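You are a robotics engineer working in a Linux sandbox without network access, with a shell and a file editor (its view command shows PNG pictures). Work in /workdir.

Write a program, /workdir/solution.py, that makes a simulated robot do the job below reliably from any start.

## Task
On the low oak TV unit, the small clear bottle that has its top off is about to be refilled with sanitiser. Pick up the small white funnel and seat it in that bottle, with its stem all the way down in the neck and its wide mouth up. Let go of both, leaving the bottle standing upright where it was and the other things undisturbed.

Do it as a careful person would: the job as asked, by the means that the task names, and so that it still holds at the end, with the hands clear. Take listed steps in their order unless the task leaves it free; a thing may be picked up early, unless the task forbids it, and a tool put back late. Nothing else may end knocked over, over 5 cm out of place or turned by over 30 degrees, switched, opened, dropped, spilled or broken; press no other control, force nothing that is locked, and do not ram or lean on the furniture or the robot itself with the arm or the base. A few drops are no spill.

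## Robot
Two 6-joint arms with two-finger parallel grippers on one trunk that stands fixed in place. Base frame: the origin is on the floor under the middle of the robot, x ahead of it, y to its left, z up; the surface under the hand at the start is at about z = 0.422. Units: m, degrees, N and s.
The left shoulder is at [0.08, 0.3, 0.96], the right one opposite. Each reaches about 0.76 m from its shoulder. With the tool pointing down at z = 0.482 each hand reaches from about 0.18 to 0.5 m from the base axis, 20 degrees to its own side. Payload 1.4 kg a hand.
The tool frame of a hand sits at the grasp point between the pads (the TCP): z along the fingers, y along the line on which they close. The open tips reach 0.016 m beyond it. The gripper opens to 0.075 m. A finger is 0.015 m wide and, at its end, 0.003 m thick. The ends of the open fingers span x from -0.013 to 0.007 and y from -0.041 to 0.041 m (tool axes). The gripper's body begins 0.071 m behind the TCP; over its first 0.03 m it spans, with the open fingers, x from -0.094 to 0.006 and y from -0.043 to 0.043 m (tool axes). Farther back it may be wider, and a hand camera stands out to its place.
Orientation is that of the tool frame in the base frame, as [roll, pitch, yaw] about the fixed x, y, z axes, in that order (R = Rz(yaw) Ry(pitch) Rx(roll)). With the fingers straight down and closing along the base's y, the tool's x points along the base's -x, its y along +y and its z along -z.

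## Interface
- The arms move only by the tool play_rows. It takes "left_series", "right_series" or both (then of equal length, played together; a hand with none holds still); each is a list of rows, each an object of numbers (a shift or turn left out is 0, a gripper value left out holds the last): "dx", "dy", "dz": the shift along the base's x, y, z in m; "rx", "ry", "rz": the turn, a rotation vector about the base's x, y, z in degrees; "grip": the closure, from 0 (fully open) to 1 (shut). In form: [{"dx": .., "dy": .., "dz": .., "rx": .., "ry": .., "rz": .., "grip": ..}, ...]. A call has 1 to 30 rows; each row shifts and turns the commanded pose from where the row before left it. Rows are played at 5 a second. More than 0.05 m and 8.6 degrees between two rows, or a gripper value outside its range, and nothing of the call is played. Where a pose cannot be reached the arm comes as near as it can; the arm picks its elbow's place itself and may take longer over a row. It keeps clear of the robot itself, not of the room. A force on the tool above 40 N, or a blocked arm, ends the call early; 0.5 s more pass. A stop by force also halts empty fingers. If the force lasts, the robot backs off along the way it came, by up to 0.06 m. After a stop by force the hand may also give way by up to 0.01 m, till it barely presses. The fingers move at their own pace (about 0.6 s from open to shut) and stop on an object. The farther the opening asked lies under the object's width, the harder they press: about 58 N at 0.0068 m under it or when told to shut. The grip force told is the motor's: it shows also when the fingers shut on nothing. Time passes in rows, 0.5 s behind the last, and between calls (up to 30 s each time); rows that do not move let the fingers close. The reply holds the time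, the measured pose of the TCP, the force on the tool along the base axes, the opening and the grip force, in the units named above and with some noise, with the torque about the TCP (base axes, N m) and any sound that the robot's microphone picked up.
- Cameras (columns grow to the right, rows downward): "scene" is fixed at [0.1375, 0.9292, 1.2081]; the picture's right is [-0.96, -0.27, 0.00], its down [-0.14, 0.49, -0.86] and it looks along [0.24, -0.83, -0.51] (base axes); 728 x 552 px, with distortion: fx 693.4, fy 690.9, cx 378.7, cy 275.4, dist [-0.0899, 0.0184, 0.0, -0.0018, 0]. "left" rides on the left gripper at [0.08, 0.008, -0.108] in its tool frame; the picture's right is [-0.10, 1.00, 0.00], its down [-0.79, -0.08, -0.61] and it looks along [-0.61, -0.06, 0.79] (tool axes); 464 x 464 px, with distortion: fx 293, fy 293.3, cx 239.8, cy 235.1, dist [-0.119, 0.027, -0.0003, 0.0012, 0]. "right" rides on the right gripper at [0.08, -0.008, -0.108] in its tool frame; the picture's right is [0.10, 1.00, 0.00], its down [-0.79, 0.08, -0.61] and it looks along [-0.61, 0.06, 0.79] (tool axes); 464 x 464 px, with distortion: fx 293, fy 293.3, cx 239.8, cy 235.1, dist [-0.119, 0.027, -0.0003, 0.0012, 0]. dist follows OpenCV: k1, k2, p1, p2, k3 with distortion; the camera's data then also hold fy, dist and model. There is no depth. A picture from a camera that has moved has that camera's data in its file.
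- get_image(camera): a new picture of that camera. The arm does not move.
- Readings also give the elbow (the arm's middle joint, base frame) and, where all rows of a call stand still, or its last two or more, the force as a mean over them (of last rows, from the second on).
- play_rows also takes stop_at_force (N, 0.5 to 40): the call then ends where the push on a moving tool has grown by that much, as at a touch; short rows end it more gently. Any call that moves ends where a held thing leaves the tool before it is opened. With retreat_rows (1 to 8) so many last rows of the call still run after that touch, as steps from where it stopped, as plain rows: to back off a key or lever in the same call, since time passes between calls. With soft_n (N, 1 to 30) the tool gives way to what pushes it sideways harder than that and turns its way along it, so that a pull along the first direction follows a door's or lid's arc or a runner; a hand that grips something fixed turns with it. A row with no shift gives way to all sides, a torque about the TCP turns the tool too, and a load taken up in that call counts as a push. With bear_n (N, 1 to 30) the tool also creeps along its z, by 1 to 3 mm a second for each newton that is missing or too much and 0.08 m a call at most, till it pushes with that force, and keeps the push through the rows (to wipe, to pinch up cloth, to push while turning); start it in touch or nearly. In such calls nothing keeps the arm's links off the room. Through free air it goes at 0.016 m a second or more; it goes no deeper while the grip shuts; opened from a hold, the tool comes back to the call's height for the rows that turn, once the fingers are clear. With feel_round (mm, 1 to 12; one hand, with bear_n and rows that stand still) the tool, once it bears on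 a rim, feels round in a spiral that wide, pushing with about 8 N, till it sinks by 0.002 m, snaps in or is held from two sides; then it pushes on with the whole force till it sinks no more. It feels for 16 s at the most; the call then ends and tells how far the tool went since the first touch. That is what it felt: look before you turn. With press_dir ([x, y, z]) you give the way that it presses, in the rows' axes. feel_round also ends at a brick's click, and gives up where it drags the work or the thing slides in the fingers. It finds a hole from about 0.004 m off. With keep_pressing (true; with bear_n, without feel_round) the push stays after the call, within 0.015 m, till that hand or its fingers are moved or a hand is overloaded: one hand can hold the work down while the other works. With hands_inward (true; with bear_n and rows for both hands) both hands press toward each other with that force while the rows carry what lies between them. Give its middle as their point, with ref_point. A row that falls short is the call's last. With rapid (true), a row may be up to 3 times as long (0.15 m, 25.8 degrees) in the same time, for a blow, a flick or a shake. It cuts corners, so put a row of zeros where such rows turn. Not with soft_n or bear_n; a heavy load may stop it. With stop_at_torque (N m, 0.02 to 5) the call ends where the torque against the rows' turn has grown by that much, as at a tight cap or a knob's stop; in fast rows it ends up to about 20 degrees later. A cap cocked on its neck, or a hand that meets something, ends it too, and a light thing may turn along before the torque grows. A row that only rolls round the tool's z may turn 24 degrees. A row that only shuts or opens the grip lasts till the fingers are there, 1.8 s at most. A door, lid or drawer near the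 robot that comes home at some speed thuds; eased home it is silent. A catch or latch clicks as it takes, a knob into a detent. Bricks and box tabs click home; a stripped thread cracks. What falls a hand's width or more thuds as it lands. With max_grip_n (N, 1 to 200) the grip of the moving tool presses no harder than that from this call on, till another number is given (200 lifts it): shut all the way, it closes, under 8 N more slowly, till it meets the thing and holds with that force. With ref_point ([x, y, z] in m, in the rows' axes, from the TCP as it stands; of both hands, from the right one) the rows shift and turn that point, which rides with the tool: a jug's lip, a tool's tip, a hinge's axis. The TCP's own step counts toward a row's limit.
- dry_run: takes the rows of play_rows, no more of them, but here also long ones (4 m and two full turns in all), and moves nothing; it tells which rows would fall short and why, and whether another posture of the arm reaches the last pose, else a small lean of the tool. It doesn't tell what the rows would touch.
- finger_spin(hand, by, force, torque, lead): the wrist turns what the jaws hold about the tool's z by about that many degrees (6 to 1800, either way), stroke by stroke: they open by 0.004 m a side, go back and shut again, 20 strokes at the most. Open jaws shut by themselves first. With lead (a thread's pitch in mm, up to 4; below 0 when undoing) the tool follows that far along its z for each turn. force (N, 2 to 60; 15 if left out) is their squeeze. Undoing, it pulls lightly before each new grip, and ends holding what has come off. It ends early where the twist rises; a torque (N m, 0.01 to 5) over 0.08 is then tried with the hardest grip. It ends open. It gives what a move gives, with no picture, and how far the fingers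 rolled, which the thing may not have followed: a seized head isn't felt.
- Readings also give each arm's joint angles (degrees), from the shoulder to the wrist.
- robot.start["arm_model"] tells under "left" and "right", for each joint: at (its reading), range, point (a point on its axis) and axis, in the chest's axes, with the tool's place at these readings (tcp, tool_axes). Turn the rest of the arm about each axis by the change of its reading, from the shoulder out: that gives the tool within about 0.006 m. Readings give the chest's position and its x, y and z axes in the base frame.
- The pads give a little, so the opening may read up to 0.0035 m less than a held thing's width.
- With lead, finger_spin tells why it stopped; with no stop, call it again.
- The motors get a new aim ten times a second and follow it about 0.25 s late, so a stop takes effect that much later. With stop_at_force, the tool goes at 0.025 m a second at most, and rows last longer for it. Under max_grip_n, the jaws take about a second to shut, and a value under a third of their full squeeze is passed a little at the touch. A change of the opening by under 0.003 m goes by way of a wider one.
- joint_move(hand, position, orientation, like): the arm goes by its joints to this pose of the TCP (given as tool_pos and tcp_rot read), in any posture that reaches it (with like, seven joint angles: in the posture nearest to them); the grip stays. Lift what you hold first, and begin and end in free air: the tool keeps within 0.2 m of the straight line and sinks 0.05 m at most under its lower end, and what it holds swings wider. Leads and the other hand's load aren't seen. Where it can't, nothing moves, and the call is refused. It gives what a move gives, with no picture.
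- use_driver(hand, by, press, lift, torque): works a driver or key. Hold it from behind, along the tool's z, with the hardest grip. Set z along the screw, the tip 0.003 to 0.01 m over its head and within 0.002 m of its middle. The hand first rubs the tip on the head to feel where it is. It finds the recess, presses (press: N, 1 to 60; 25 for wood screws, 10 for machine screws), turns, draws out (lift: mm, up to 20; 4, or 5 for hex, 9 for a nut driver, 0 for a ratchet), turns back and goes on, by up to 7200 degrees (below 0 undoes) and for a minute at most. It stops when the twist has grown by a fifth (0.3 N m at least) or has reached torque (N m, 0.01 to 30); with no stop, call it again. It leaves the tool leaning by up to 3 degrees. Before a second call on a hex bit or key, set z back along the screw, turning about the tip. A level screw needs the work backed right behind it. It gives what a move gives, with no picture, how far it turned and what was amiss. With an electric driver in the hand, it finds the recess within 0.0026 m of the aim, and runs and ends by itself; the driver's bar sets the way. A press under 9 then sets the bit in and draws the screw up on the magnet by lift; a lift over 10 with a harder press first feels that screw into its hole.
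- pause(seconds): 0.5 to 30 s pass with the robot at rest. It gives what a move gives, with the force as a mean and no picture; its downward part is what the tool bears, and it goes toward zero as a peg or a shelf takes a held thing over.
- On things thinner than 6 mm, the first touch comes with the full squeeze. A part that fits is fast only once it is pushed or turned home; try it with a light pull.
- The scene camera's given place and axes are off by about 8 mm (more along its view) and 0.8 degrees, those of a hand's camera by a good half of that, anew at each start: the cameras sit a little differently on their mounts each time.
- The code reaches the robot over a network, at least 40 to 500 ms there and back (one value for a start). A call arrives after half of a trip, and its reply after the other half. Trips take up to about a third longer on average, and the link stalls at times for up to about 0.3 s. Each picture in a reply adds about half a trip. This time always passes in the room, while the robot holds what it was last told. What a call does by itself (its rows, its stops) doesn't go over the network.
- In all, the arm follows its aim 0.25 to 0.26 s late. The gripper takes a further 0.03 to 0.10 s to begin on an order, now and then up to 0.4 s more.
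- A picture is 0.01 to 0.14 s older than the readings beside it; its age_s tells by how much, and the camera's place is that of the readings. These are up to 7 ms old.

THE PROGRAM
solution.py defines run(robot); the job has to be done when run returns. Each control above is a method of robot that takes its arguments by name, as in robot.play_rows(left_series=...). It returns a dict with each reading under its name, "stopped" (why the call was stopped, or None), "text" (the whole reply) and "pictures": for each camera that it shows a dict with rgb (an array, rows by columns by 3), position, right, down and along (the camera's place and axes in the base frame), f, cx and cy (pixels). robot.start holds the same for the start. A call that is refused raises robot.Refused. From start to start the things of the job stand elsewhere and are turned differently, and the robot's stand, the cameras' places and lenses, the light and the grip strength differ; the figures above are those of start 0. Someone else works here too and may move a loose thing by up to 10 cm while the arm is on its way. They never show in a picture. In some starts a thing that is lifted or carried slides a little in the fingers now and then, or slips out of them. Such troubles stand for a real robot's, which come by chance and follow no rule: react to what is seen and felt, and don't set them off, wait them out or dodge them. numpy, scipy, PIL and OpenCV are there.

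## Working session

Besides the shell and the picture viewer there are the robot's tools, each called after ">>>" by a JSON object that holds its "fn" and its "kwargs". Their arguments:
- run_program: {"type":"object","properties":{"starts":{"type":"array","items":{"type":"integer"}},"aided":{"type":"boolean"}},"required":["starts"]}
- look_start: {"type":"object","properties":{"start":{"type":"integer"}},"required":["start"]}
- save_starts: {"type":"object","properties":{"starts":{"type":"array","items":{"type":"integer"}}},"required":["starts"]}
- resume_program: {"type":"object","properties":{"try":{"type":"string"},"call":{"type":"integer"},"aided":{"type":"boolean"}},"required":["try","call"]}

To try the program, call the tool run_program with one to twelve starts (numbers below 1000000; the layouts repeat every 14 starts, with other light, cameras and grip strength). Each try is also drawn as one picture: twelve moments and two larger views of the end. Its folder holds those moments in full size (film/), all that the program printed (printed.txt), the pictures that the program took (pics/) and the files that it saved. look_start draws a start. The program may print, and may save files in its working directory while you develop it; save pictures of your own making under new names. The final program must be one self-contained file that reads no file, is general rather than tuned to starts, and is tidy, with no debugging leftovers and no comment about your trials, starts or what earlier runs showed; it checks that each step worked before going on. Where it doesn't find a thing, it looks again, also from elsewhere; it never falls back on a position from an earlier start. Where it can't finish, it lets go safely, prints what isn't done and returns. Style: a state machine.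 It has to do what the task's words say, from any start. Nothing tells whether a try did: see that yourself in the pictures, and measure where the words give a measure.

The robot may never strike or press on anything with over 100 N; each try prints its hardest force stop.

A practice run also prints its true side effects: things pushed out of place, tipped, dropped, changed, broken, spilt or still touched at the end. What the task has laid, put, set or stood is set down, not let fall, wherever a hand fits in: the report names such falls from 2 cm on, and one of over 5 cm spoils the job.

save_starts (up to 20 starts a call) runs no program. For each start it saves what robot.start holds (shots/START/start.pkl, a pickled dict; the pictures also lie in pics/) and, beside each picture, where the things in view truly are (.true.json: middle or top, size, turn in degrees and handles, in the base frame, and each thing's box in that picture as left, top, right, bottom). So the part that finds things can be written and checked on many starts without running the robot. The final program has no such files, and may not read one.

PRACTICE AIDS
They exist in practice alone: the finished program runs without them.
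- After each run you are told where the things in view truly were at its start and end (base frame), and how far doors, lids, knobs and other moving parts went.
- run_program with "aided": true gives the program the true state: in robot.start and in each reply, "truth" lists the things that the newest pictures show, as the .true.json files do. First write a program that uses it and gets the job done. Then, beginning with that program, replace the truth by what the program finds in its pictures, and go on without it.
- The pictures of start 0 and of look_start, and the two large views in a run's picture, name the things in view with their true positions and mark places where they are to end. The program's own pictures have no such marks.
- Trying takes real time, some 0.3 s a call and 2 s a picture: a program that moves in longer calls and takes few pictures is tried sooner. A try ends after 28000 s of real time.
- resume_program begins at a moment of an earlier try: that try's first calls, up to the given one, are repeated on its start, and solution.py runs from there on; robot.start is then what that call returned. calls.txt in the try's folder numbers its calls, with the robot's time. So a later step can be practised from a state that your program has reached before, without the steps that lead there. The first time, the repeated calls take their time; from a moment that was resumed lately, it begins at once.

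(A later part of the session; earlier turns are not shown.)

```bash
cd /workdir; grep -vE "^  (track|find_near)|^  #" runs/011_start6/trace.txt | cut -c1-170 | sed -n 20,140p
```

```text
  follow move [12.6 -7.6 -25.8] miss [-1.1 0.5 -0.7] jm [-0.0 0.1 0.1 -0.1 0.0 -0.1] lag [0.1 0.6 -0.7 1.0 -0.1 -0.3]
  follow move [11.2 -6.6 -19.9] miss [0.5 0.2 -0.3] jm [-0.0 0.1 -0.2 0.3 0.3 -0.1] lag [0.1 0.6 -0.4 0.7 -0.4 -0.3]
== grip call 23 t=68 left [471.8 62.9 462.3] gap 60.9 held None
  grip miss [0.6 -0.3 -2.1]
  shut gap 0.0462
  follow move [0.0 0.0 20.0] miss [1.2 -0.3 0.4] jm [0.1 -0.0 -0.3 0.5 -0.2 0.1] lag [-0.0 -0.9 0.2 -0.2 0.2 -0.3]
== carry call 28 t=76 left [472.4 62.6 482.0] gap 46.2 held [-4.0 -0.3 0.7]<yaw -179 tilt 139>
  follow move [-56.8 -140.2 134.0] miss [0.0 1.0 -0.8] jm [0.0 0.0 0.1 -0.1 0.2 -0.2] lag [-0.2 0.6 -0.4 0.5 -0.5 0.5]
== align call 30 t=82 left [415.4 -76.2 615.5] gap 46.2 held [-3.9 0.0 0.4]<yaw -179 tilt 139>
  follow move [-2.1 -31.7 -30.4] miss [-1.2 0.5 0.9] jm [0.1 -0.2 0.4 0.0 -0.5 0.2] lag [-0.3 0.9 -0.8 0.5 0.5 -0.4]
  neck depth -30.7 miss [-1.7 1.1 30.7]
  follow move [1.6 -1.4 -16.7] miss [-1.2 -0.3 -0.6] jm [-0.2 -0.1 0.3 -0.2 0.2 -0.1] lag [-0.1 0.9 -1.0 0.7 0.3 0.2]
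  neck depth -13.3 miss [-1.5 0.1 13.3]
== centre call 34 t=93 left [412.5 -108.7 569.0] gap 46.2 held [-4.2 -0.1 0.8]<yaw -179 tilt 139>
  follow move [1.5 -0.1 -6.3] miss [0.1 -0.3 -0.0] jm [0.0 0.2 -0.4 0.4 -0.2 0.3] lag [0.1 0.8 -0.6 0.4 -0.0 0.0]
  neck depth -7.1 miss [-0.4 -0.4 7.1]
  follow move [0.4 0.4 -5.1] miss [0.6 -0.4 0.2] jm [0.1 0.1 -0.3 0.1 -0.2 0.0] lag [0.0 0.7 -0.5 0.4 -0.0 0.1]
  follow move [-0.4 0.4 -0.2] miss [0.3 -0.2 -0.1] jm [-0.0 0.0 -0.0 -0.1 0.1 0.0] lag [0.0 0.7 -0.5 0.5 -0.1 0.1]
  neck depth -2.0 miss [-0.2 -0.1 2.0]
== insert call 39 t=105 left [415.0 -108.2 557.6] gap 46.2 held [-4.1 -0.2 0.7]<yaw -179 tilt 139>
  follow move [0.2 0.1 -6.5] miss [1.2 -1.4 3.0] jm [0.0 -0.3 0.1 0.0 -0.2 0.1] lag [0.0 1.1 -0.7 0.5 0.1 0.1]
  neck depth 1.4 miss [0.7 -0.1 0.1]
== withdraw call 41 t=107 left [416.3 -109.4 554.1] gap 46.2 held [-4.2 -0.4 0.6]<yaw -179 tilt 136>
  follow move [0.0 0.0 16.3] miss [-1.9 1.6 -3.7] jm [0.0 0.5 -0.3 0.2 -0.2 -0.0] lag [-0.0 -1.1 0.1 0.3 0.2 0.1]
  neck depth -10.3 miss [-1.6 2.7 10.4]
== align call 43 t=112 left [414.3 -107.2 566.9] gap 46.2 held [-4.4 -0.3 0.9]<yaw -179 tilt 136>
  follow move [1.8 0.2 19.5] miss [-0.1 -0.3 -0.3] jm [-0.2 0.1 -0.6 0.7 0.5 -0.2] lag [0.2 -1.2 0.7 -0.8 -0.6 -0.3]
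  neck depth -30.4 miss [-1.0 0.3 30.4]
  follow move [1.1 0.0 -16.4] miss [-1.6 1.3 -1.6] jm [0.0 -0.1 0.9 -0.9 -0.1 -0.2] lag [0.2 0.7 -1.0 0.1 -0.5 0.1]
  neck depth -13.1 miss [-1.1 1.5 13.1]
== centre call 47 t=122 left [415.1 -105.5 568.5] gap 46.2 held [-4.5 -0.1 1.0]<yaw -179 tilt 136>
  follow move [0.8 -2.9 -6.1] miss [1.9 -2.3 2.2] jm [-0.0 -0.0 -0.4 -0.0 -0.1 0.1] lag [-0.1 0.8 -0.6 0.3 0.1 -0.5]
  follow move [-1.8 2.2 -1.2] miss [0.5 -1.3 0.5] jm [-0.0 0.0 -0.0 -0.4 -0.0 -0.4] lag [-0.1 0.7 -0.6 0.7 0.1 -0.1]
  follow move [-0.4 1.2 -0.7] miss [0.2 -0.5 0.4] jm [-0.0 -0.0 0.1 -0.2 -0.0 -0.1] lag [-0.0 0.8 -0.7 0.9 0.2 0.0]
  neck depth -8.5 miss [2.2 0.1 8.5]
  follow move [-2.0 -1.2 0.8] miss [0.3 0.7 -0.6] jm [0.1 0.1 -0.2 0.2 0.1 -0.0] lag [-0.1 0.7 -0.6 0.7 -0.4 -0.0]
  follow move [-0.2 -0.7 0.4] miss [-0.0 0.2 -0.2] jm [-0.0 0.0 -0.1 0.2 0.1 -0.0] lag [-0.0 0.6 -0.5 -0.1 -0.6 0.0]
  neck depth -8.7 miss [-0.9 -0.9 8.7]
  follow move [0.6 -0.5 -6.7] miss [-1.1 0.2 1.1] jm [-0.0 -0.3 0.5 -0.0 -0.1 -0.2] lag [0.0 1.1 -1.2 0.7 -0.5 0.2]
  follow move [1.1 -0.2 0.1] miss [3.3 -2.9 0.8] jm [0.0 0.4 -0.7 -0.5 -0.1 -0.0] lag [-0.0 0.8 -0.5 0.4 -0.0 0.2]
  follow move [-3.1 2.8 -1.5] miss [-1.2 1.6 -1.2] jm [0.1 0.1 0.0 0.3 -0.1 0.1] lag [-0.1 0.7 -0.5 0.5 0.1 0.1]
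  follow move [1.2 -1.4 0.8] miss [0.2 -0.2 0.1] jm [-0.0 -0.1 0.1 -0.1 0.1 0.2] lag [-0.0 0.8 -0.6 0.2 -0.5 -0.1]
  neck depth -2.4 miss [-0.1 -1.3 2.4]
== insert call 59 t=146 left [414.9 -109.9 557.7] gap 46.2 held [-4.6 -0.2 1.1]<yaw -179 tilt 136>
  follow move [-0.2 -0.1 -6.9] miss [2.7 -3.5 3.1] jm [-0.0 -0.0 -0.6 -0.1 -0.2 -0.1] lag [-0.1 1.1 -0.7 0.4 -0.3 -0.2]
  neck depth 1.0 miss [1.6 -2.8 0.0]
== withdraw call 61 t=151 left [417.4 -113.3 554.1] gap 46.2 held [-4.4 -0.2 0.8]<yaw -179 tilt 136>
  follow move [0.0 0.0 16.2] miss [-0.9 0.8 -1.0] jm [0.1 0.1 -0.0 0.1 -0.3 -0.1] lag [-0.1 -1.0 0.1 0.1 -0.2 -0.1]
  neck depth -13.7 miss [1.4 -3.2 13.7]
== align call 63 t=153 left [416.4 -112.3 569.3] gap 46.2 held [-4.4 -0.1 0.9]<yaw -179 tilt 137>
  follow move [-1.7 2.9 16.3] miss [0.3 -0.5 -0.2] jm [0.1 0.2 -0.4 0.2 -0.3 -0.2] lag [-0.2 -1.3 0.5 -0.1 0.4 0.4]
  neck depth -29.6 miss [-0.3 -0.8 29.6]
  follow move [0.2 0.8 -15.6] miss [-0.2 0.9 -0.3] jm [-0.0 -0.3 0.8 -0.8 0.2 -0.0] lag [-0.1 1.1 -1.3 0.7 0.1 0.4]
  neck depth -14.9 miss [0.5 1.3 14.9]
== centre call 67 t=164 left [414.7 -107.2 570.0] gap 46.2 held [-4.5 -0.1 1.0]<yaw -179 tilt 137>
  follow move [-0.2 0.2 -7.9] miss [1.0 -1.7 0.1] jm [-0.0 0.3 -0.7 0.1 -0.1 -0.0] lag [-0.0 0.8 -0.7 0.2 0.1 0.4]
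  follow move [-0.8 1.5 -0.9] miss [0.3 -0.3 0.2] jm [0.1 0.1 -0.1 -0.0 -0.2 0.0] lag [-0.1 0.8 -0.6 0.7 0.4 0.4]
  neck depth -6.5 miss [0.3 1.5 6.5]
  follow move [0.0 0.0 -4.5] miss [-0.0 0.5 0.1] jm [0.1 0.0 -0.1 0.3 -0.1 0.0] lag [-0.1 1.0 -0.8 0.3 0.4 0.3]
  neck depth -1.9 miss [-0.2 1.8 1.9]
== insert call 72 t=176 left [414.7 -106.3 557.1] gap 46.2 held [-4.5 -0.2 1.0]<yaw -179 tilt 136>
  follow move [0.5 -0.4 -6.4] miss [1.0 -1.4 3.6] jm [0.0 -0.6 0.4 -0.2 -0.2 -0.0] lag [-0.0 1.5 -1.3 0.9 0.4 0.4]
  neck depth 0.8 miss [-0.5 2.4 0.0]
== withdraw call 74 t=178 left [416.4 -107.9 554.2] gap 46.2 held [-4.4 -0.2 0.7]<yaw -179 tilt 135>
  follow move [-0.0 0.0 15.9] miss [-1.6 1.7 -1.6] jm [0.0 0.2 -0.2 0.7 -0.1 0.0] lag [-0.1 -1.0 0.0 0.2 0.4 0.3]
  neck depth -12.6 miss [-1.2 4.2 12.6]
== align call 76 t=183 left [415.0 -105.6 568.8] gap 46.2 held [-4.4 -0.2 0.7]<yaw -179 tilt 135>
  follow move [1.4 -2.2 17.2] miss [-0.6 -0.1 0.4] jm [-0.1 -0.1 0.0 0.3 0.1 0.3] lag [0.2 -0.8 -0.0 -0.1 -0.4 -0.5]
  neck depth -30.6 miss [-1.4 -0.6 30.6]
  follow move [1.8 0.6 -16.6] miss [-1.5 0.3 -3.6] jm [-0.0 0.7 -0.5 0.1 -0.2 0.2] lag [0.2 0.8 -0.7 0.2 -0.3 -0.0]
  neck depth -11.4 miss [-0.6 1.7 11.4]
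== centre call 80 t=194 left [416.0 -105.8 566.3] gap 46.2 held [-4.5 -0.1 0.8]<yaw -179 tilt 135>
  follow move [0.6 -1.7 -4.4] miss [-1.5 -0.3 -0.2] jm [-0.1 -0.1 0.3 -0.3 -0.1 -0.5] lag [-0.0 1.1 -1.2 0.6 -0.0 -0.1]
  follow move [1.5 0.2 -0.2] miss [2.1 -1.3 0.2] jm [0.1 0.3 -0.6 -0.1 -0.1 -0.0] lag [-0.1 0.8 -0.6 0.2 0.5 -0.1]
  follow move [-1.9 1.3 -0.7] miss [-0.4 -0.4 -0.1] jm [-0.1 0.1 -0.3 0.3 0.1 0.1] lag [-0.0 0.7 -0.4 0.3 0.0 -0.1]
  neck depth -6.0 miss [1.2 1.9 6.0]
  follow move [-1.2 -1.9 -4.0] miss [4.6 -1.8 1.9] jm [0.1 -0.1 -0.0 -1.0 0.2 -0.1] lag [-0.2 1.2 -1.1 1.0 0.3 -0.2]
  follow move [-4.3 1.9 -1.0] miss [-0.1 -0.5 -0.2] jm [-0.0 0.3 -0.7 0.7 -0.1 -0.0] lag [-0.2 0.9 -0.5 0.4 -0.2 -0.2]
  neck depth -2.6 miss [0.8 0.8 2.6]
== insert call 87 t=208 left [415.5 -109.4 557.4] gap 46.2 held [-4.4 -0.1 0.7]<yaw -179 tilt 135>
  follow move [-0.8 -0.8 -7.1] miss [2.2 -2.8 3.6] jm [-0.0 -0.5 0.4 -0.9 -0.1 -0.1] lag [-0.2 1.6 -1.6 1.2 0.2 -0.1]
  neck depth 0.8 miss [2.3 -2.5 0.0]
== withdraw call 89 t=213 left [416.8 -112.6 553.7] gap 46.2 held [-4.5 -0.2 0.9]<yaw -179 tilt 135>
  follow move [-0.0 0.0 16.2] miss [-1.6 0.5 -1.7] jm [-0.0 0.4 -0.7 0.8 -0.2 -0.1] lag [-0.2 -1.1 0.3 0.1 0.2 -0.1]
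== recover call 90 t=218 left [415.2 -112.1 568.1] gap 46.2 held [-4.5 -0.2 0.9]<yaw -179 tilt 135>
  follow move [0.0 0.0 35.0] miss [-0.2 0.6 0.1] jm [0.0 -0.2 0.5 -0.4 0.1 0.0] lag [-0.2 -0.9 -0.2 0.9 0.1 -0.1]
  follow move [4.1 22.2 55.6] miss [-0.5 1.1 -0.3] jm [-0.0 -0.1 0.1 0.3 0.2 0.2] lag [0.1 -0.9 -0.1 0.6 -0.4 0.0]
== choose call 93 t=225 left [418.5 -88.2 658.6] gap 46.2 held [-4.5 -0.2 0.9]<yaw -179 tilt 135>
  cost total 1.7 rest 0.0
  plan ('left', 'A', '[-4.5 -0.2 0.9]', '[-71.1 -1.3 -70.3]', 45, '[413.5 -112.9 535.4][0.0 0.0]')
== carry call 93 t=225 left [418.5 -88.2 658.6] gap 46.2 held [-4.5 -0.2 0.9]<yaw -179 tilt 135>
  follow move [1.4 11.3 -47.4] miss [-1.9 2.3 -3.5] jm [0.1 0.3 0.2 -0.1 0.1 -0.2] lag [0.1 1.1 -1.3 0.5 -0.5 0.3]
== align call 95 t=227 left [417.9 -74.2 607.7] gap 46.2 held [-4.9 -0.1 1.3]<yaw -179 tilt 135>
  follow move [-1.9 -32.6 -22.9] miss [0.3 0.2 -1.2] jm [0.1 0.3 -0.5 0.3 -0.3 0.5] lag [-0.3 0.9 -0.8 0.5 0.5 -0.6]
  neck depth -28.9 miss [2.4 3.4 28.9]
  follow move [-1.8 -3.4 -14.9] miss [-2.4 0.6 -0.6] jm [-0.1 -0.1 0.2 0.3 0.1 -0.3] lag [-0.2 1.1 -1.2 0.3 -0.4 -0.3]
  neck depth -13.3 miss [-2.6 2.2 13.3]
== centre call 99 t=238 left [411.9 -108.4 568.1] gap 46.2 held [-4.5 -0.0 0.8]<yaw -179 tilt 135>
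  follow move [2.0 -5.1 -6.3] miss [1.8 -0.1 0.6] jm [0.1 0.1 -0.4 0.3 0.0 0.3] lag [-0.3 1.0 -0.8 0.2 0.2 -0.7]
  follow move [-1.7 0.2 -0.0] miss [0.3 -0.5 0.0] jm [-0.1 -0.0 0.1 -0.3 0.2 -0.4] lag [-0.3 1.0 -0.9 0.7 -0.4 -0.3]
  neck depth -7.3 miss [-0.6 -3.7 7.3]
  follow move [-0.1 0.7 -5.3] miss [0.5 0.3 -0.5] jm [0.1 0.2 -0.3 0.2 -0.2 -0.1] lag [-0.1 0.8 -0.6 0.1 -0.3 -0.0]
  neck depth -1.5 miss [-0.2 3.3 2.4]
== withdraw call 104 t=249 left [414.4 -112.2 556.9] gap 46.2 held [-6.2 -0.3 3.1]<yaw -179 tilt 124>
  follow move [0.0 0.0 13.5] miss [-0.7 0.4 1.0] jm [0.0 -0.3 0.4 -0.1 -0.1 -0.1] lag [-0.1 -0.9 -0.4 0.3 -0.2 -0.0]
  neck depth -14.9 miss [-2.4 1.5 15.9]
== align call 106 t=254 left [413.6 -111.5 571.3] gap 46.2 held [-8.3 -1.0 5.6]<yaw -178 tilt 124>
  follow move [3.7 7.3 13.2] miss [-0.5 -1.6 0.6] jm [-0.2 0.0 -0.5 0.8 0.1 0.1] lag [0.2 -1.0 0.3 -0.7 -0.4 -0.8]
  neck depth -30.6 miss [-2.7 -4.1 31.4]
  follow move [0.5 -4.1 -15.8] miss [-1.8 1.5 -2.5] jm [0.1 0.2 0.3 -0.4 -0.3 0.0] lag [-0.3 0.8 -0.9 0.4 0.6 -0.1]
  neck depth -11.9 miss [1.4 2.8 11.9]
== centre call 110 t=264 left [415.4 -107.4 566.8] gap 46.2 held [-4.5 -0.1 0.8]<yaw -179 tilt 135>
  follow move [-0.7 0.1 -4.9] miss [2.4 -1.7 1.3] jm [0.0 0.1 -0.5 -0.0 0.1 -0.0] lag [-0.3 0.8 -0.4 -0.4 0.5 -0.5]
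  follow move [-2.2 1.6 -0.9] miss [0.2 -0.8 0.2] jm [-0.0 0.0 -0.1 -0.1 0.0 -0.0] lag [-0.3 0.8 -0.3 0.6 0.1 -0.4]
  follow move [-0.3 0.7 -0.4] miss [-1.5 1.8 -0.9] jm [-0.0 -0.1 0.1 0.6 0.2 0.0] lag [-0.2 0.8 -0.4 -0.0 0.2 -0.5]
  follow move [1.5 -1.8 1.0] miss [1.2 -1.7 0.7] jm [-0.1 0.0 0.0 -0.6 0.1 -0.3] lag [-0.2 0.8 -0.4 0.1 -0.3 -0.1]
  follow move [-1.2 1.5 -0.9] miss [0.7 -0.3 0.2] jm [0.1 -0.0 0.2 -0.5 -0.1 -0.0] lag [-0.2 0.8 -0.6 0.9 0.3 -0.1]
  follow move [-0.7 0.5 -0.3] miss [0.2 -0.8 0.2] jm [-0.1 -0.0 0.1 -0.3 0.1 -0.1] lag [-0.2 0.8 -0.7 1.3 -0.0 -0.1]
  neck depth -7.7 miss [1.4 3.9 7.8]
  follow move [-0.7 -0.9 -5.7] miss [-0.9 0.9 -0.9] jm [0.1 0.2 -0.3 0.4 -0.3 -0.1] lag [-0.4 0.7 -0.4 0.1 0.4 -0.6]
  follow move [1.0 -0.8 0.4] miss [-0.2 -0.7 -0.0] jm [-0.2 -0.0 0.1 -0.2 0.4 -0.6] lag [-0.2 0.7 -0.5 0.3 0.2 -0.0]
```

```bash
cd /workdir; sed -n '/^== centre call 34/,/^== align call 43/p' runs/011_start6/trace.txt | cut -c1-200; echo ...; sed -n '/^== insert call 59/,/^== align call 63/p' runs/011_start6/trace.txt | cut -c1-200;  echo ...; sed -n '/^== centre call 67/,/^== align call 76/p' runs/011_start6/trace.txt | cut -c1-200; echo; tail -60 runs/011_start6/trace.txt | cut -c1-200
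```

```text
== centre call 34 t=93 left [412.5 -108.7 569.0] gap 46.2 held [-4.2 -0.1 0.8]<yaw -179 tilt 139>
  follow move [1.5 -0.1 -6.3] miss [0.1 -0.3 -0.0] jm [0.0 0.2 -0.4 0.4 -0.2 0.3] lag [0.1 0.8 -0.6 0.4 -0.0 0.0]
  #36 track F 0.78 [413.8 -112.2 564.9][-0.0 -0.9] d[-0.0 -0.1 -0.0]  TF[414, -106, 545] t2 TB[414, -107] t0
  #36 track B 0.90 [414.2 -111.1 510.2][-0.2 -0.1] d[0.9 0.8 -0.1]  TF[414, -106, 545] t2 TB[414, -107] t0
  neck depth -7.1 miss [-0.4 -0.4 7.1]
  follow move [0.4 0.4 -5.1] miss [0.6 -0.4 0.2] jm [0.1 0.1 -0.3 0.1 -0.2 0.0] lag [0.0 0.7 -0.5 0.4 -0.0 0.1]
  follow move [-0.4 0.4 -0.2] miss [0.3 -0.2 -0.1] jm [-0.0 0.0 -0.0 -0.1 0.1 0.0] lag [0.0 0.7 -0.5 0.5 -0.1 0.1]
  #39 track F 0.81 [414.3 -111.7 559.6][-0.1 -0.9] d[-0.0 0.2 0.0]  TF[414, -106, 540] t2 TB[414, -107] t0
  #39 track B 0.90 [414.6 -110.9 510.1][-0.2 -0.1] d[0.4 0.2 -0.1]  TF[414, -106, 540] t2 TB[414, -107] t0
  neck depth -2.0 miss [-0.2 -0.1 2.0]
== insert call 39 t=105 left [415.0 -108.2 557.6] gap 46.2 held [-4.1 -0.2 0.7]<yaw -179 tilt 139>
  follow move [0.2 0.1 -6.5] miss [1.2 -1.4 3.0] jm [0.0 -0.3 0.1 0.0 -0.2 0.1] lag [0.0 1.1 -0.7 0.5 0.1 0.1]
  #41 track F 0.74 [415.4 -112.9 556.3][-0.9 -3.3] d[-0.2 0.0 0.1]  TF[415, -106, 536] t4 TB[414, -106] t1
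  #41 track B 0.91 [415.4 -110.1 510.2][0.2 0.3] d[0.8 0.8 0.1]  TF[415, -106, 536] t4 TB[414, -106] t1
  neck depth 1.4 miss [0.7 -0.1 0.1]
== withdraw call 41 t=107 left [416.3 -109.4 554.1] gap 46.2 held [-4.2 -0.4 0.6]<yaw -179 tilt 136>
  follow move [0.0 0.0 16.3] miss [-1.9 1.6 -3.7] jm [0.0 0.5 -0.3 0.2 -0.2 -0.0] lag [-0.0 -1.1 0.1 0.3 0.2 0.1]
  #43 track F 0.77 [413.4 -111.0 569.1][-0.4 -3.7] d[0.1 -0.3 -0.1]  TF[413, -103, 548] t5 TB[414, -107] t0
  #43 track B 0.89 [415.4 -110.7 511.3][-0.2 0.0] d[0.8 0.2 1.1]  TF[413, -103, 548] t5 TB[414, -107] t0
  neck depth -10.3 miss [-1.6 2.7 10.4]
== align call 43 t=112 left [414.3 -107.2 566.9] gap 46.2 held [-4.4 -0.3 0.9]<yaw -179 tilt 136>
...
== insert call 59 t=146 left [414.9 -109.9 557.7] gap 46.2 held [-4.6 -0.2 1.1]<yaw -179 tilt 136>
  follow move [-0.2 -0.1 -6.9] miss [2.7 -3.5 3.1] jm [-0.0 -0.0 -0.6 -0.1 -0.2 -0.1] lag [-0.1 1.1 -0.7 0.4 -0.3 -0.2]
  #61 track F 0.81 [416.7 -117.0 556.5][0.1 -0.0] d[0.0 0.4 0.1]  TF[418, -109, 537] t1 TB[415, -108] t2
  #61 track B 0.86 [415.0 -114.1 510.1][1.0 -1.2] d[1.2 -1.9 -0.1]  TF[418, -109, 537] t1 TB[415, -108] t2
  neck depth 1.0 miss [1.6 -2.8 0.0]
== withdraw call 61 t=151 left [417.4 -113.3 554.1] gap 46.2 held [-4.4 -0.2 0.8]<yaw -179 tilt 136>
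  follow move [0.0 0.0 16.2] miss [-0.9 0.8 -1.0] jm [0.1 0.1 -0.0 0.1 -0.3 -0.1] lag [-0.1 -1.0 0.1 0.1 -0.2 -0.1]
  #63 track F 0.73 [415.7 -116.1 571.7][0.2 0.1] d[0.0 -0.1 -0.0]  TF[416, -108, 551] t1 TB[414, -107] t0
  #63 track B 0.89 [414.1 -113.0 510.5][-0.3 -0.3] d[0.3 -0.8 0.3]  TF[416, -108, 551] t1 TB[414, -107] t0
  neck depth -13.7 miss [1.4 -3.2 13.7]
== align call 63 t=153 left [416.4 -112.3 569.3] gap 46.2 held [-4.4 -0.1 0.9]<yaw -179 tilt 137>
...
== centre call 67 t=164 left [414.7 -107.2 570.0] gap 46.2 held [-4.5 -0.1 1.0]<yaw -179 tilt 137>
  follow move [-0.2 0.2 -7.9] miss [1.0 -1.7 0.1] jm [-0.0 0.3 -0.7 0.1 -0.1 -0.0] lag [-0.0 0.8 -0.7 0.2 0.1 0.4]
  follow move [-0.8 1.5 -0.9] miss [0.3 -0.3 0.2] jm [0.1 0.1 -0.1 -0.0 -0.2 0.0] lag [-0.1 0.8 -0.6 0.7 0.4 0.4]
  #70 track F 0.79 [414.0 -111.1 563.7][-0.3 -0.7] d[0.0 0.1 0.0]  TF[414, -104, 544] t2 TB[414, -107] t0
  #70 track B 0.88 [414.0 -111.9 509.8][-0.2 -0.1] d[-0.0 0.0 -0.2]  TF[414, -104, 544] t2 TB[414, -107] t0
  neck depth -6.5 miss [0.3 1.5 6.5]
  follow move [0.0 0.0 -4.5] miss [-0.0 0.5 0.1] jm [0.1 0.0 -0.1 0.3 -0.1 0.0] lag [-0.1 1.0 -0.8 0.3 0.4 0.3]
  #72 track F 0.81 [413.9 -110.2 559.4][-0.3 -0.9] d[-0.0 -0.0 0.0]  TF[414, -103, 539] t2 TB[414, -107] t0
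  #72 track B 0.89 [414.4 -111.3 510.0][-0.2 -0.1] d[0.4 0.7 0.2]  TF[414, -103, 539] t2 TB[414, -107] t0
  neck depth -1.9 miss [-0.2 1.8 1.9]
== insert call 72 t=176 left [414.7 -106.3 557.1] gap 46.2 held [-4.5 -0.2 1.0]<yaw -179 tilt 136>
  follow move [0.5 -0.4 -6.4] miss [1.0 -1.4 3.6] jm [0.0 -0.6 0.4 -0.2 -0.2 -0.0] lag [-0.0 1.5 -1.3 0.9 0.4 0.4]
  #74 track F 0.78 [415.7 -111.6 556.6][-0.7 -1.9] d[0.0 0.2 0.1]  TF[416, -104, 537] t3 TB[415, -107] t2
  #74 track B 0.93 [416.7 -112.4 510.0][1.2 -0.7] d[2.4 -1.1 -0.0]  TF[416, -104, 537] t3 TB[415, -107] t2
  neck depth 0.8 miss [-0.5 2.4 0.0]
== withdraw call 74 t=178 left [416.4 -107.9 554.2] gap 46.2 held [-4.4 -0.2 0.7]<yaw -179 tilt 135>
  follow move [-0.0 0.0 15.9] miss [-1.6 1.7 -1.6] jm [0.0 0.2 -0.2 0.7 -0.1 0.0] lag [-0.1 -1.0 0.0 0.2 0.4 0.3]
  #76 track F 0.73 [414.3 -109.3 571.2][-0.4 -2.5] d[0.0 -0.0 0.0]  TF[413, -102, 550] t3 TB[414, -107] t0
  #76 track B 0.88 [415.9 -111.4 511.1][-0.3 0.1] d[1.5 -0.1 1.1]  TF[413, -102, 550] t3 TB[414, -107] t0
  neck depth -12.6 miss [-1.2 4.2 12.6]
== align call 76 t=183 left [415.0 -105.6 568.8] gap 46.2 held [-4.4 -0.2 0.7]<yaw -179 tilt 135>

  #124 track F 0.85 [410.8 -110.9 569.9][-0.1 -4.8] d[0.0 -0.1 -0.0]  TF[411, -102, 549] t5 TB[414, -107] t0
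  #124 track B 0.90 [414.1 -114.0 510.7][-0.0 0.6] d[0.6 -0.3 0.5]  TF[411, -102, 549] t5 TB[414, -107] t0
  neck depth -11.6 miss [-3.2 7.1 11.8]
== align call 124 t=286 left [411.3 -107.7 566.6] gap 46.2 held [-4.6 -0.0 -0.1]<yaw -179 tilt 131>
  follow move [3.3 -3.1 18.1] miss [-1.1 -0.2 0.4] jm [-0.1 -0.1 0.1 0.2 0.1 -0.5] lag [0.1 -0.8 -0.3 0.0 -0.5 -0.1]
  #126 track F 0.88 [412.9 -114.6 588.5][0.0 1.3] d[-0.1 -0.6 -0.3]  TF[410, -108, 568] t0 TB[414, -107] t0
  #126 track B 0.86 [416.8 -112.5 510.6][-0.4 -0.0] d[2.7 1.5 -0.1]  TF[410, -108, 568] t0 TB[414, -107] t0
  neck depth -30.3 miss [-4.0 -3.1 30.4]
  follow move [3.8 2.1 -16.3] miss [-2.1 1.3 -2.8] jm [-0.0 0.3 0.1 -0.1 -0.1 0.1] lag [0.1 0.8 -1.1 0.9 0.4 -0.0]
  #128 track F 0.84 [414.5 -109.9 569.8][0.0 -1.0] d[0.1 0.6 0.3]  TF[413, -104, 549] t1 TB[414, -107] t0
  #128 track B 0.88 [415.9 -112.1 509.7][-0.3 -0.4] d[-0.9 0.4 -0.9]  TF[413, -104, 549] t1 TB[414, -107] t0
  neck depth -12.6 miss [-1.4 3.1 12.6]
== centre call 128 t=290 left [415.0 -106.9 566.4] gap 46.2 held [-4.5 -0.0 -0.1]<yaw -179 tilt 132>
  follow move [1.4 -3.1 -5.6] miss [-0.7 -0.4 0.1] jm [-0.1 -0.1 0.2 -0.1 0.2 -0.3] lag [-0.1 1.1 -1.3 1.0 0.1 -0.1]
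  follow move [0.6 0.2 -0.2] miss [0.5 -1.2 -0.2] jm [0.0 0.4 -0.7 0.3 -0.3 0.0] lag [-0.1 0.7 -0.6 0.4 0.5 -0.1]
  follow move [-0.4 1.1 -0.7] miss [-1.1 1.2 -0.8] jm [0.0 0.1 -0.2 0.7 0.1 -0.0] lag [-0.1 0.7 -0.4 0.2 0.4 -0.1]
  follow move [1.2 -1.2 0.8] miss [2.0 -1.8 1.6] jm [-0.0 -0.1 -0.1 -0.3 0.0 0.0] lag [-0.1 0.7 -0.2 0.3 0.1 -0.1]
  follow move [-1.9 1.7 -1.0] miss [-1.0 0.5 -1.1] jm [-0.0 0.1 0.2 -0.2 -0.0 0.0] lag [-0.1 0.7 -0.4 0.8 0.1 -0.1]
  follow move [0.8 -0.5 0.3] miss [-0.0 1.2 -0.8] jm [-0.0 -0.0 0.1 0.2 0.3 -0.0] lag [-0.1 0.7 -0.5 0.1 0.1 -0.1]
  #135 track F 0.88 [415.8 -111.9 562.4][0.3 -2.0] d[-0.1 -0.2 -0.0]  TF[416, -104, 542] t2 TB[414, -107] t0
  #135 track B 0.90 [414.0 -113.7 510.1][-0.0 0.6] d[-1.9 -1.6 0.3]  TF[416, -104, 542] t2 TB[414, -107] t0
  neck depth -4.8 miss [1.6 3.5 4.9]
  follow move [-1.3 -2.7 1.8] miss [0.0 -0.6 -0.3] jm [-0.0 0.2 -0.3 0.0 -0.1 -0.2] lag [-0.1 0.6 -0.4 0.1 -0.3 0.0]
  #137 track F 0.88 [414.8 -114.5 564.3][0.5 -1.0] d[0.1 0.2 0.0]  TF[415, -107, 544] t2 TB[414, -107] t0
  #137 track B 0.87 [414.2 -114.2 509.9][-0.3 -0.2] d[0.2 -0.5 -0.2]  TF[415, -107, 544] t2 TB[414, -107] t0
  neck depth -6.9 miss [0.2 0.5 6.9]
  follow move [-0.2 -0.5 -4.9] miss [-0.1 0.0 -0.7] jm [0.1 0.2 -0.2 -0.0 -0.3 0.1] lag [-0.3 0.9 -0.8 0.3 0.0 -0.3]
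  #139 track F 0.87 [414.5 -113.8 559.0][0.5 -1.4] d[0.2 0.8 0.2]  TF[415, -107, 538] t2 TB[414, -107] t0
  #139 track B 0.87 [413.8 -113.7 509.9][-0.0 0.6] d[-0.4 0.5 0.0]  TF[415, -107, 538] t2 TB[414, -107] t0
  neck depth -1.6 miss [0.3 1.0 1.6]
== insert call 139 t=302 left [414.8 -111.6 555.4] gap 46.2 held [-4.1 0.0 -0.8]<yaw -179 tilt 131>
  follow move [-0.3 -1.0 -6.1] miss [-1.7 1.1 -0.8] jm [-0.0 -0.1 0.5 -0.1 -0.0 -0.0] lag [-0.2 1.1 -1.4 0.8 0.2 -0.3]
  #141 track F 0.84 [412.1 -113.8 552.0][0.7 -1.6] d[-0.1 -0.6 -0.1]  TF[413, -106, 531] t2 TB[414, -107] t1
  #141 track B 0.87 [412.8 -113.2 510.2][-0.4 1.0] d[-1.0 0.5 0.3]  TF[413, -106, 531] t2 TB[414, -107] t1
  neck depth 5.7 miss [-1.2 0.5 0.0]
  follow move [1.9 -0.9 0.5] miss [2.9 -2.6 1.4] jm [0.1 0.4 -1.0 0.2 -0.3 0.1] lag [-0.3 0.7 -0.3 -0.1 0.5 -0.3]
  follow move [-2.6 2.4 -1.5] miss [-0.9 0.7 -0.8] jm [-0.1 0.0 -0.1 0.4 0.2 -0.1] lag [-0.2 0.7 -0.3 0.2 0.3 -0.3]
  follow move [0.9 -0.7 0.4] miss [0.7 -0.2 -0.0] jm [0.1 0.0 0.1 -0.4 -0.1 0.0] lag [-0.3 0.6 -0.4 0.3 0.5 -0.3]
  follow move [-0.7 0.3 -0.2] miss [-0.9 0.7 -0.6] jm [-0.1 -0.0 0.1 0.1 0.2 -0.1] lag [-0.2 0.7 -0.5 0.4 -0.1 -0.2]
  follow move [0.8 -0.8 0.5] miss [-0.1 -0.4 -0.3] jm [-0.0 0.0 0.2 -0.5 0.0 -0.1] lag [-0.1 0.7 -0.7 0.5 -0.2 -0.1]
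  follow move [0.0 0.6 -5.7] miss [0.5 0.9 0.5] jm [0.1 -0.1 0.2 0.1 -0.1 0.1] lag [-0.0 1.2 -1.3 0.6 -0.1 -0.1]
  #148 track F 0.88 [414.4 -113.8 546.2][0.3 -1.5] d[-0.0 -0.2 -0.1]  TF[414, -106, 526] t2 TB[414, -107] t0
  #148 track B 0.87 [414.7 -112.7 510.1][-0.0 0.6] d[1.9 0.5 -0.1]  TF[414, -106, 526] t2 TB[414, -107] t0
  neck depth 11.4 miss [-0.5 -0.1 0.0]
  follow move [-0.3 -0.7 0.5] miss [2.7 -1.7 0.6] jm [0.1 0.3 -0.6 -0.2 -0.0 -0.0] lag [-0.0 0.9 -0.7 0.5 -0.2 -0.0]
  follow move [-2.5 1.6 -1.0] miss [0.4 0.3 0.0] jm [0.0 -0.1 0.1 -0.2 0.2 -0.1] lag [-0.0 1.0 -0.8 0.9 -0.4 0.0]
  follow move [-0.5 -0.3 -9.2] miss [-2.9 0.8 -1.3] jm [-0.1 -0.0 0.4 0.0 -0.0 -0.2] lag [-0.2 1.2 -1.7 0.8 -0.1 -0.2]
  #152 track F 0.86 [411.7 -112.9 536.1][0.8 -2.1] d[0.1 0.4 0.2]  TF[412, -105, 515] t2 TB[413, -106] t2
  #152 track B 0.86 [411.6 -111.5 510.5][-1.4 1.8] d[-3.1 1.2 0.4]  TF[412, -105, 515] t2 TB[413, -106] t2
  neck depth 21.9 miss [-0.3 -0.4 0.0]
  follow move [2.1 10.7 19.1] miss [0.6 -2.5 1.9] jm [-0.1 0.0 -0.7 0.6 -0.1 0.0] lag [0.2 -0.8 0.0 -0.2 -0.2 0.0]
  follow move [4.1 23.7 55.0] miss [0.2 1.2 -0.7] jm [0.1 0.0 0.1 0.0 0.2 -0.1] lag [0.1 -0.8 -0.0 0.4 -0.5 0.2]
== check call 156 t=326 left [418.8 -77.7 607.5] gap 74.8 held None
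  #157 find_near B 0.88 [415.6 -110.9 510.6][-0.0 0.6] d[4.0 0.6 0.1]  TF[414, -107, 515] t3 TB[414, -107] t0
  #157 track B 0.88 [415.6 -111.0 510.6][-0.0 0.5] d[-0.0 -0.1 -0.1]  TF[414, -107, 515] t3 TB[414, -107] t0
  #157 track F 0.79 [415.2 -111.3 535.7][-1.5 -1.2] d[-0.4 -0.6 -0.3]  TF[414, -107, 515] t3 TB[414, -107] t0
  check funnel [415.2 -111.3 535.7][-1.5 -1.2] bottle [415.6 -111.0 510.6][-0.0 0.5]
== finish call 157 t=326 left [418.8 -77.2 607.6] gap 74.8 held None
  follow move [-108.8 407.2 192.4] miss [1.4 0.0 1.2] jm [0.1 -0.3 -0.1 -0.0 -0.2 0.4] lag [0.1 -0.5 0.1 0.4 0.5 -0.5]
cpu 146
```

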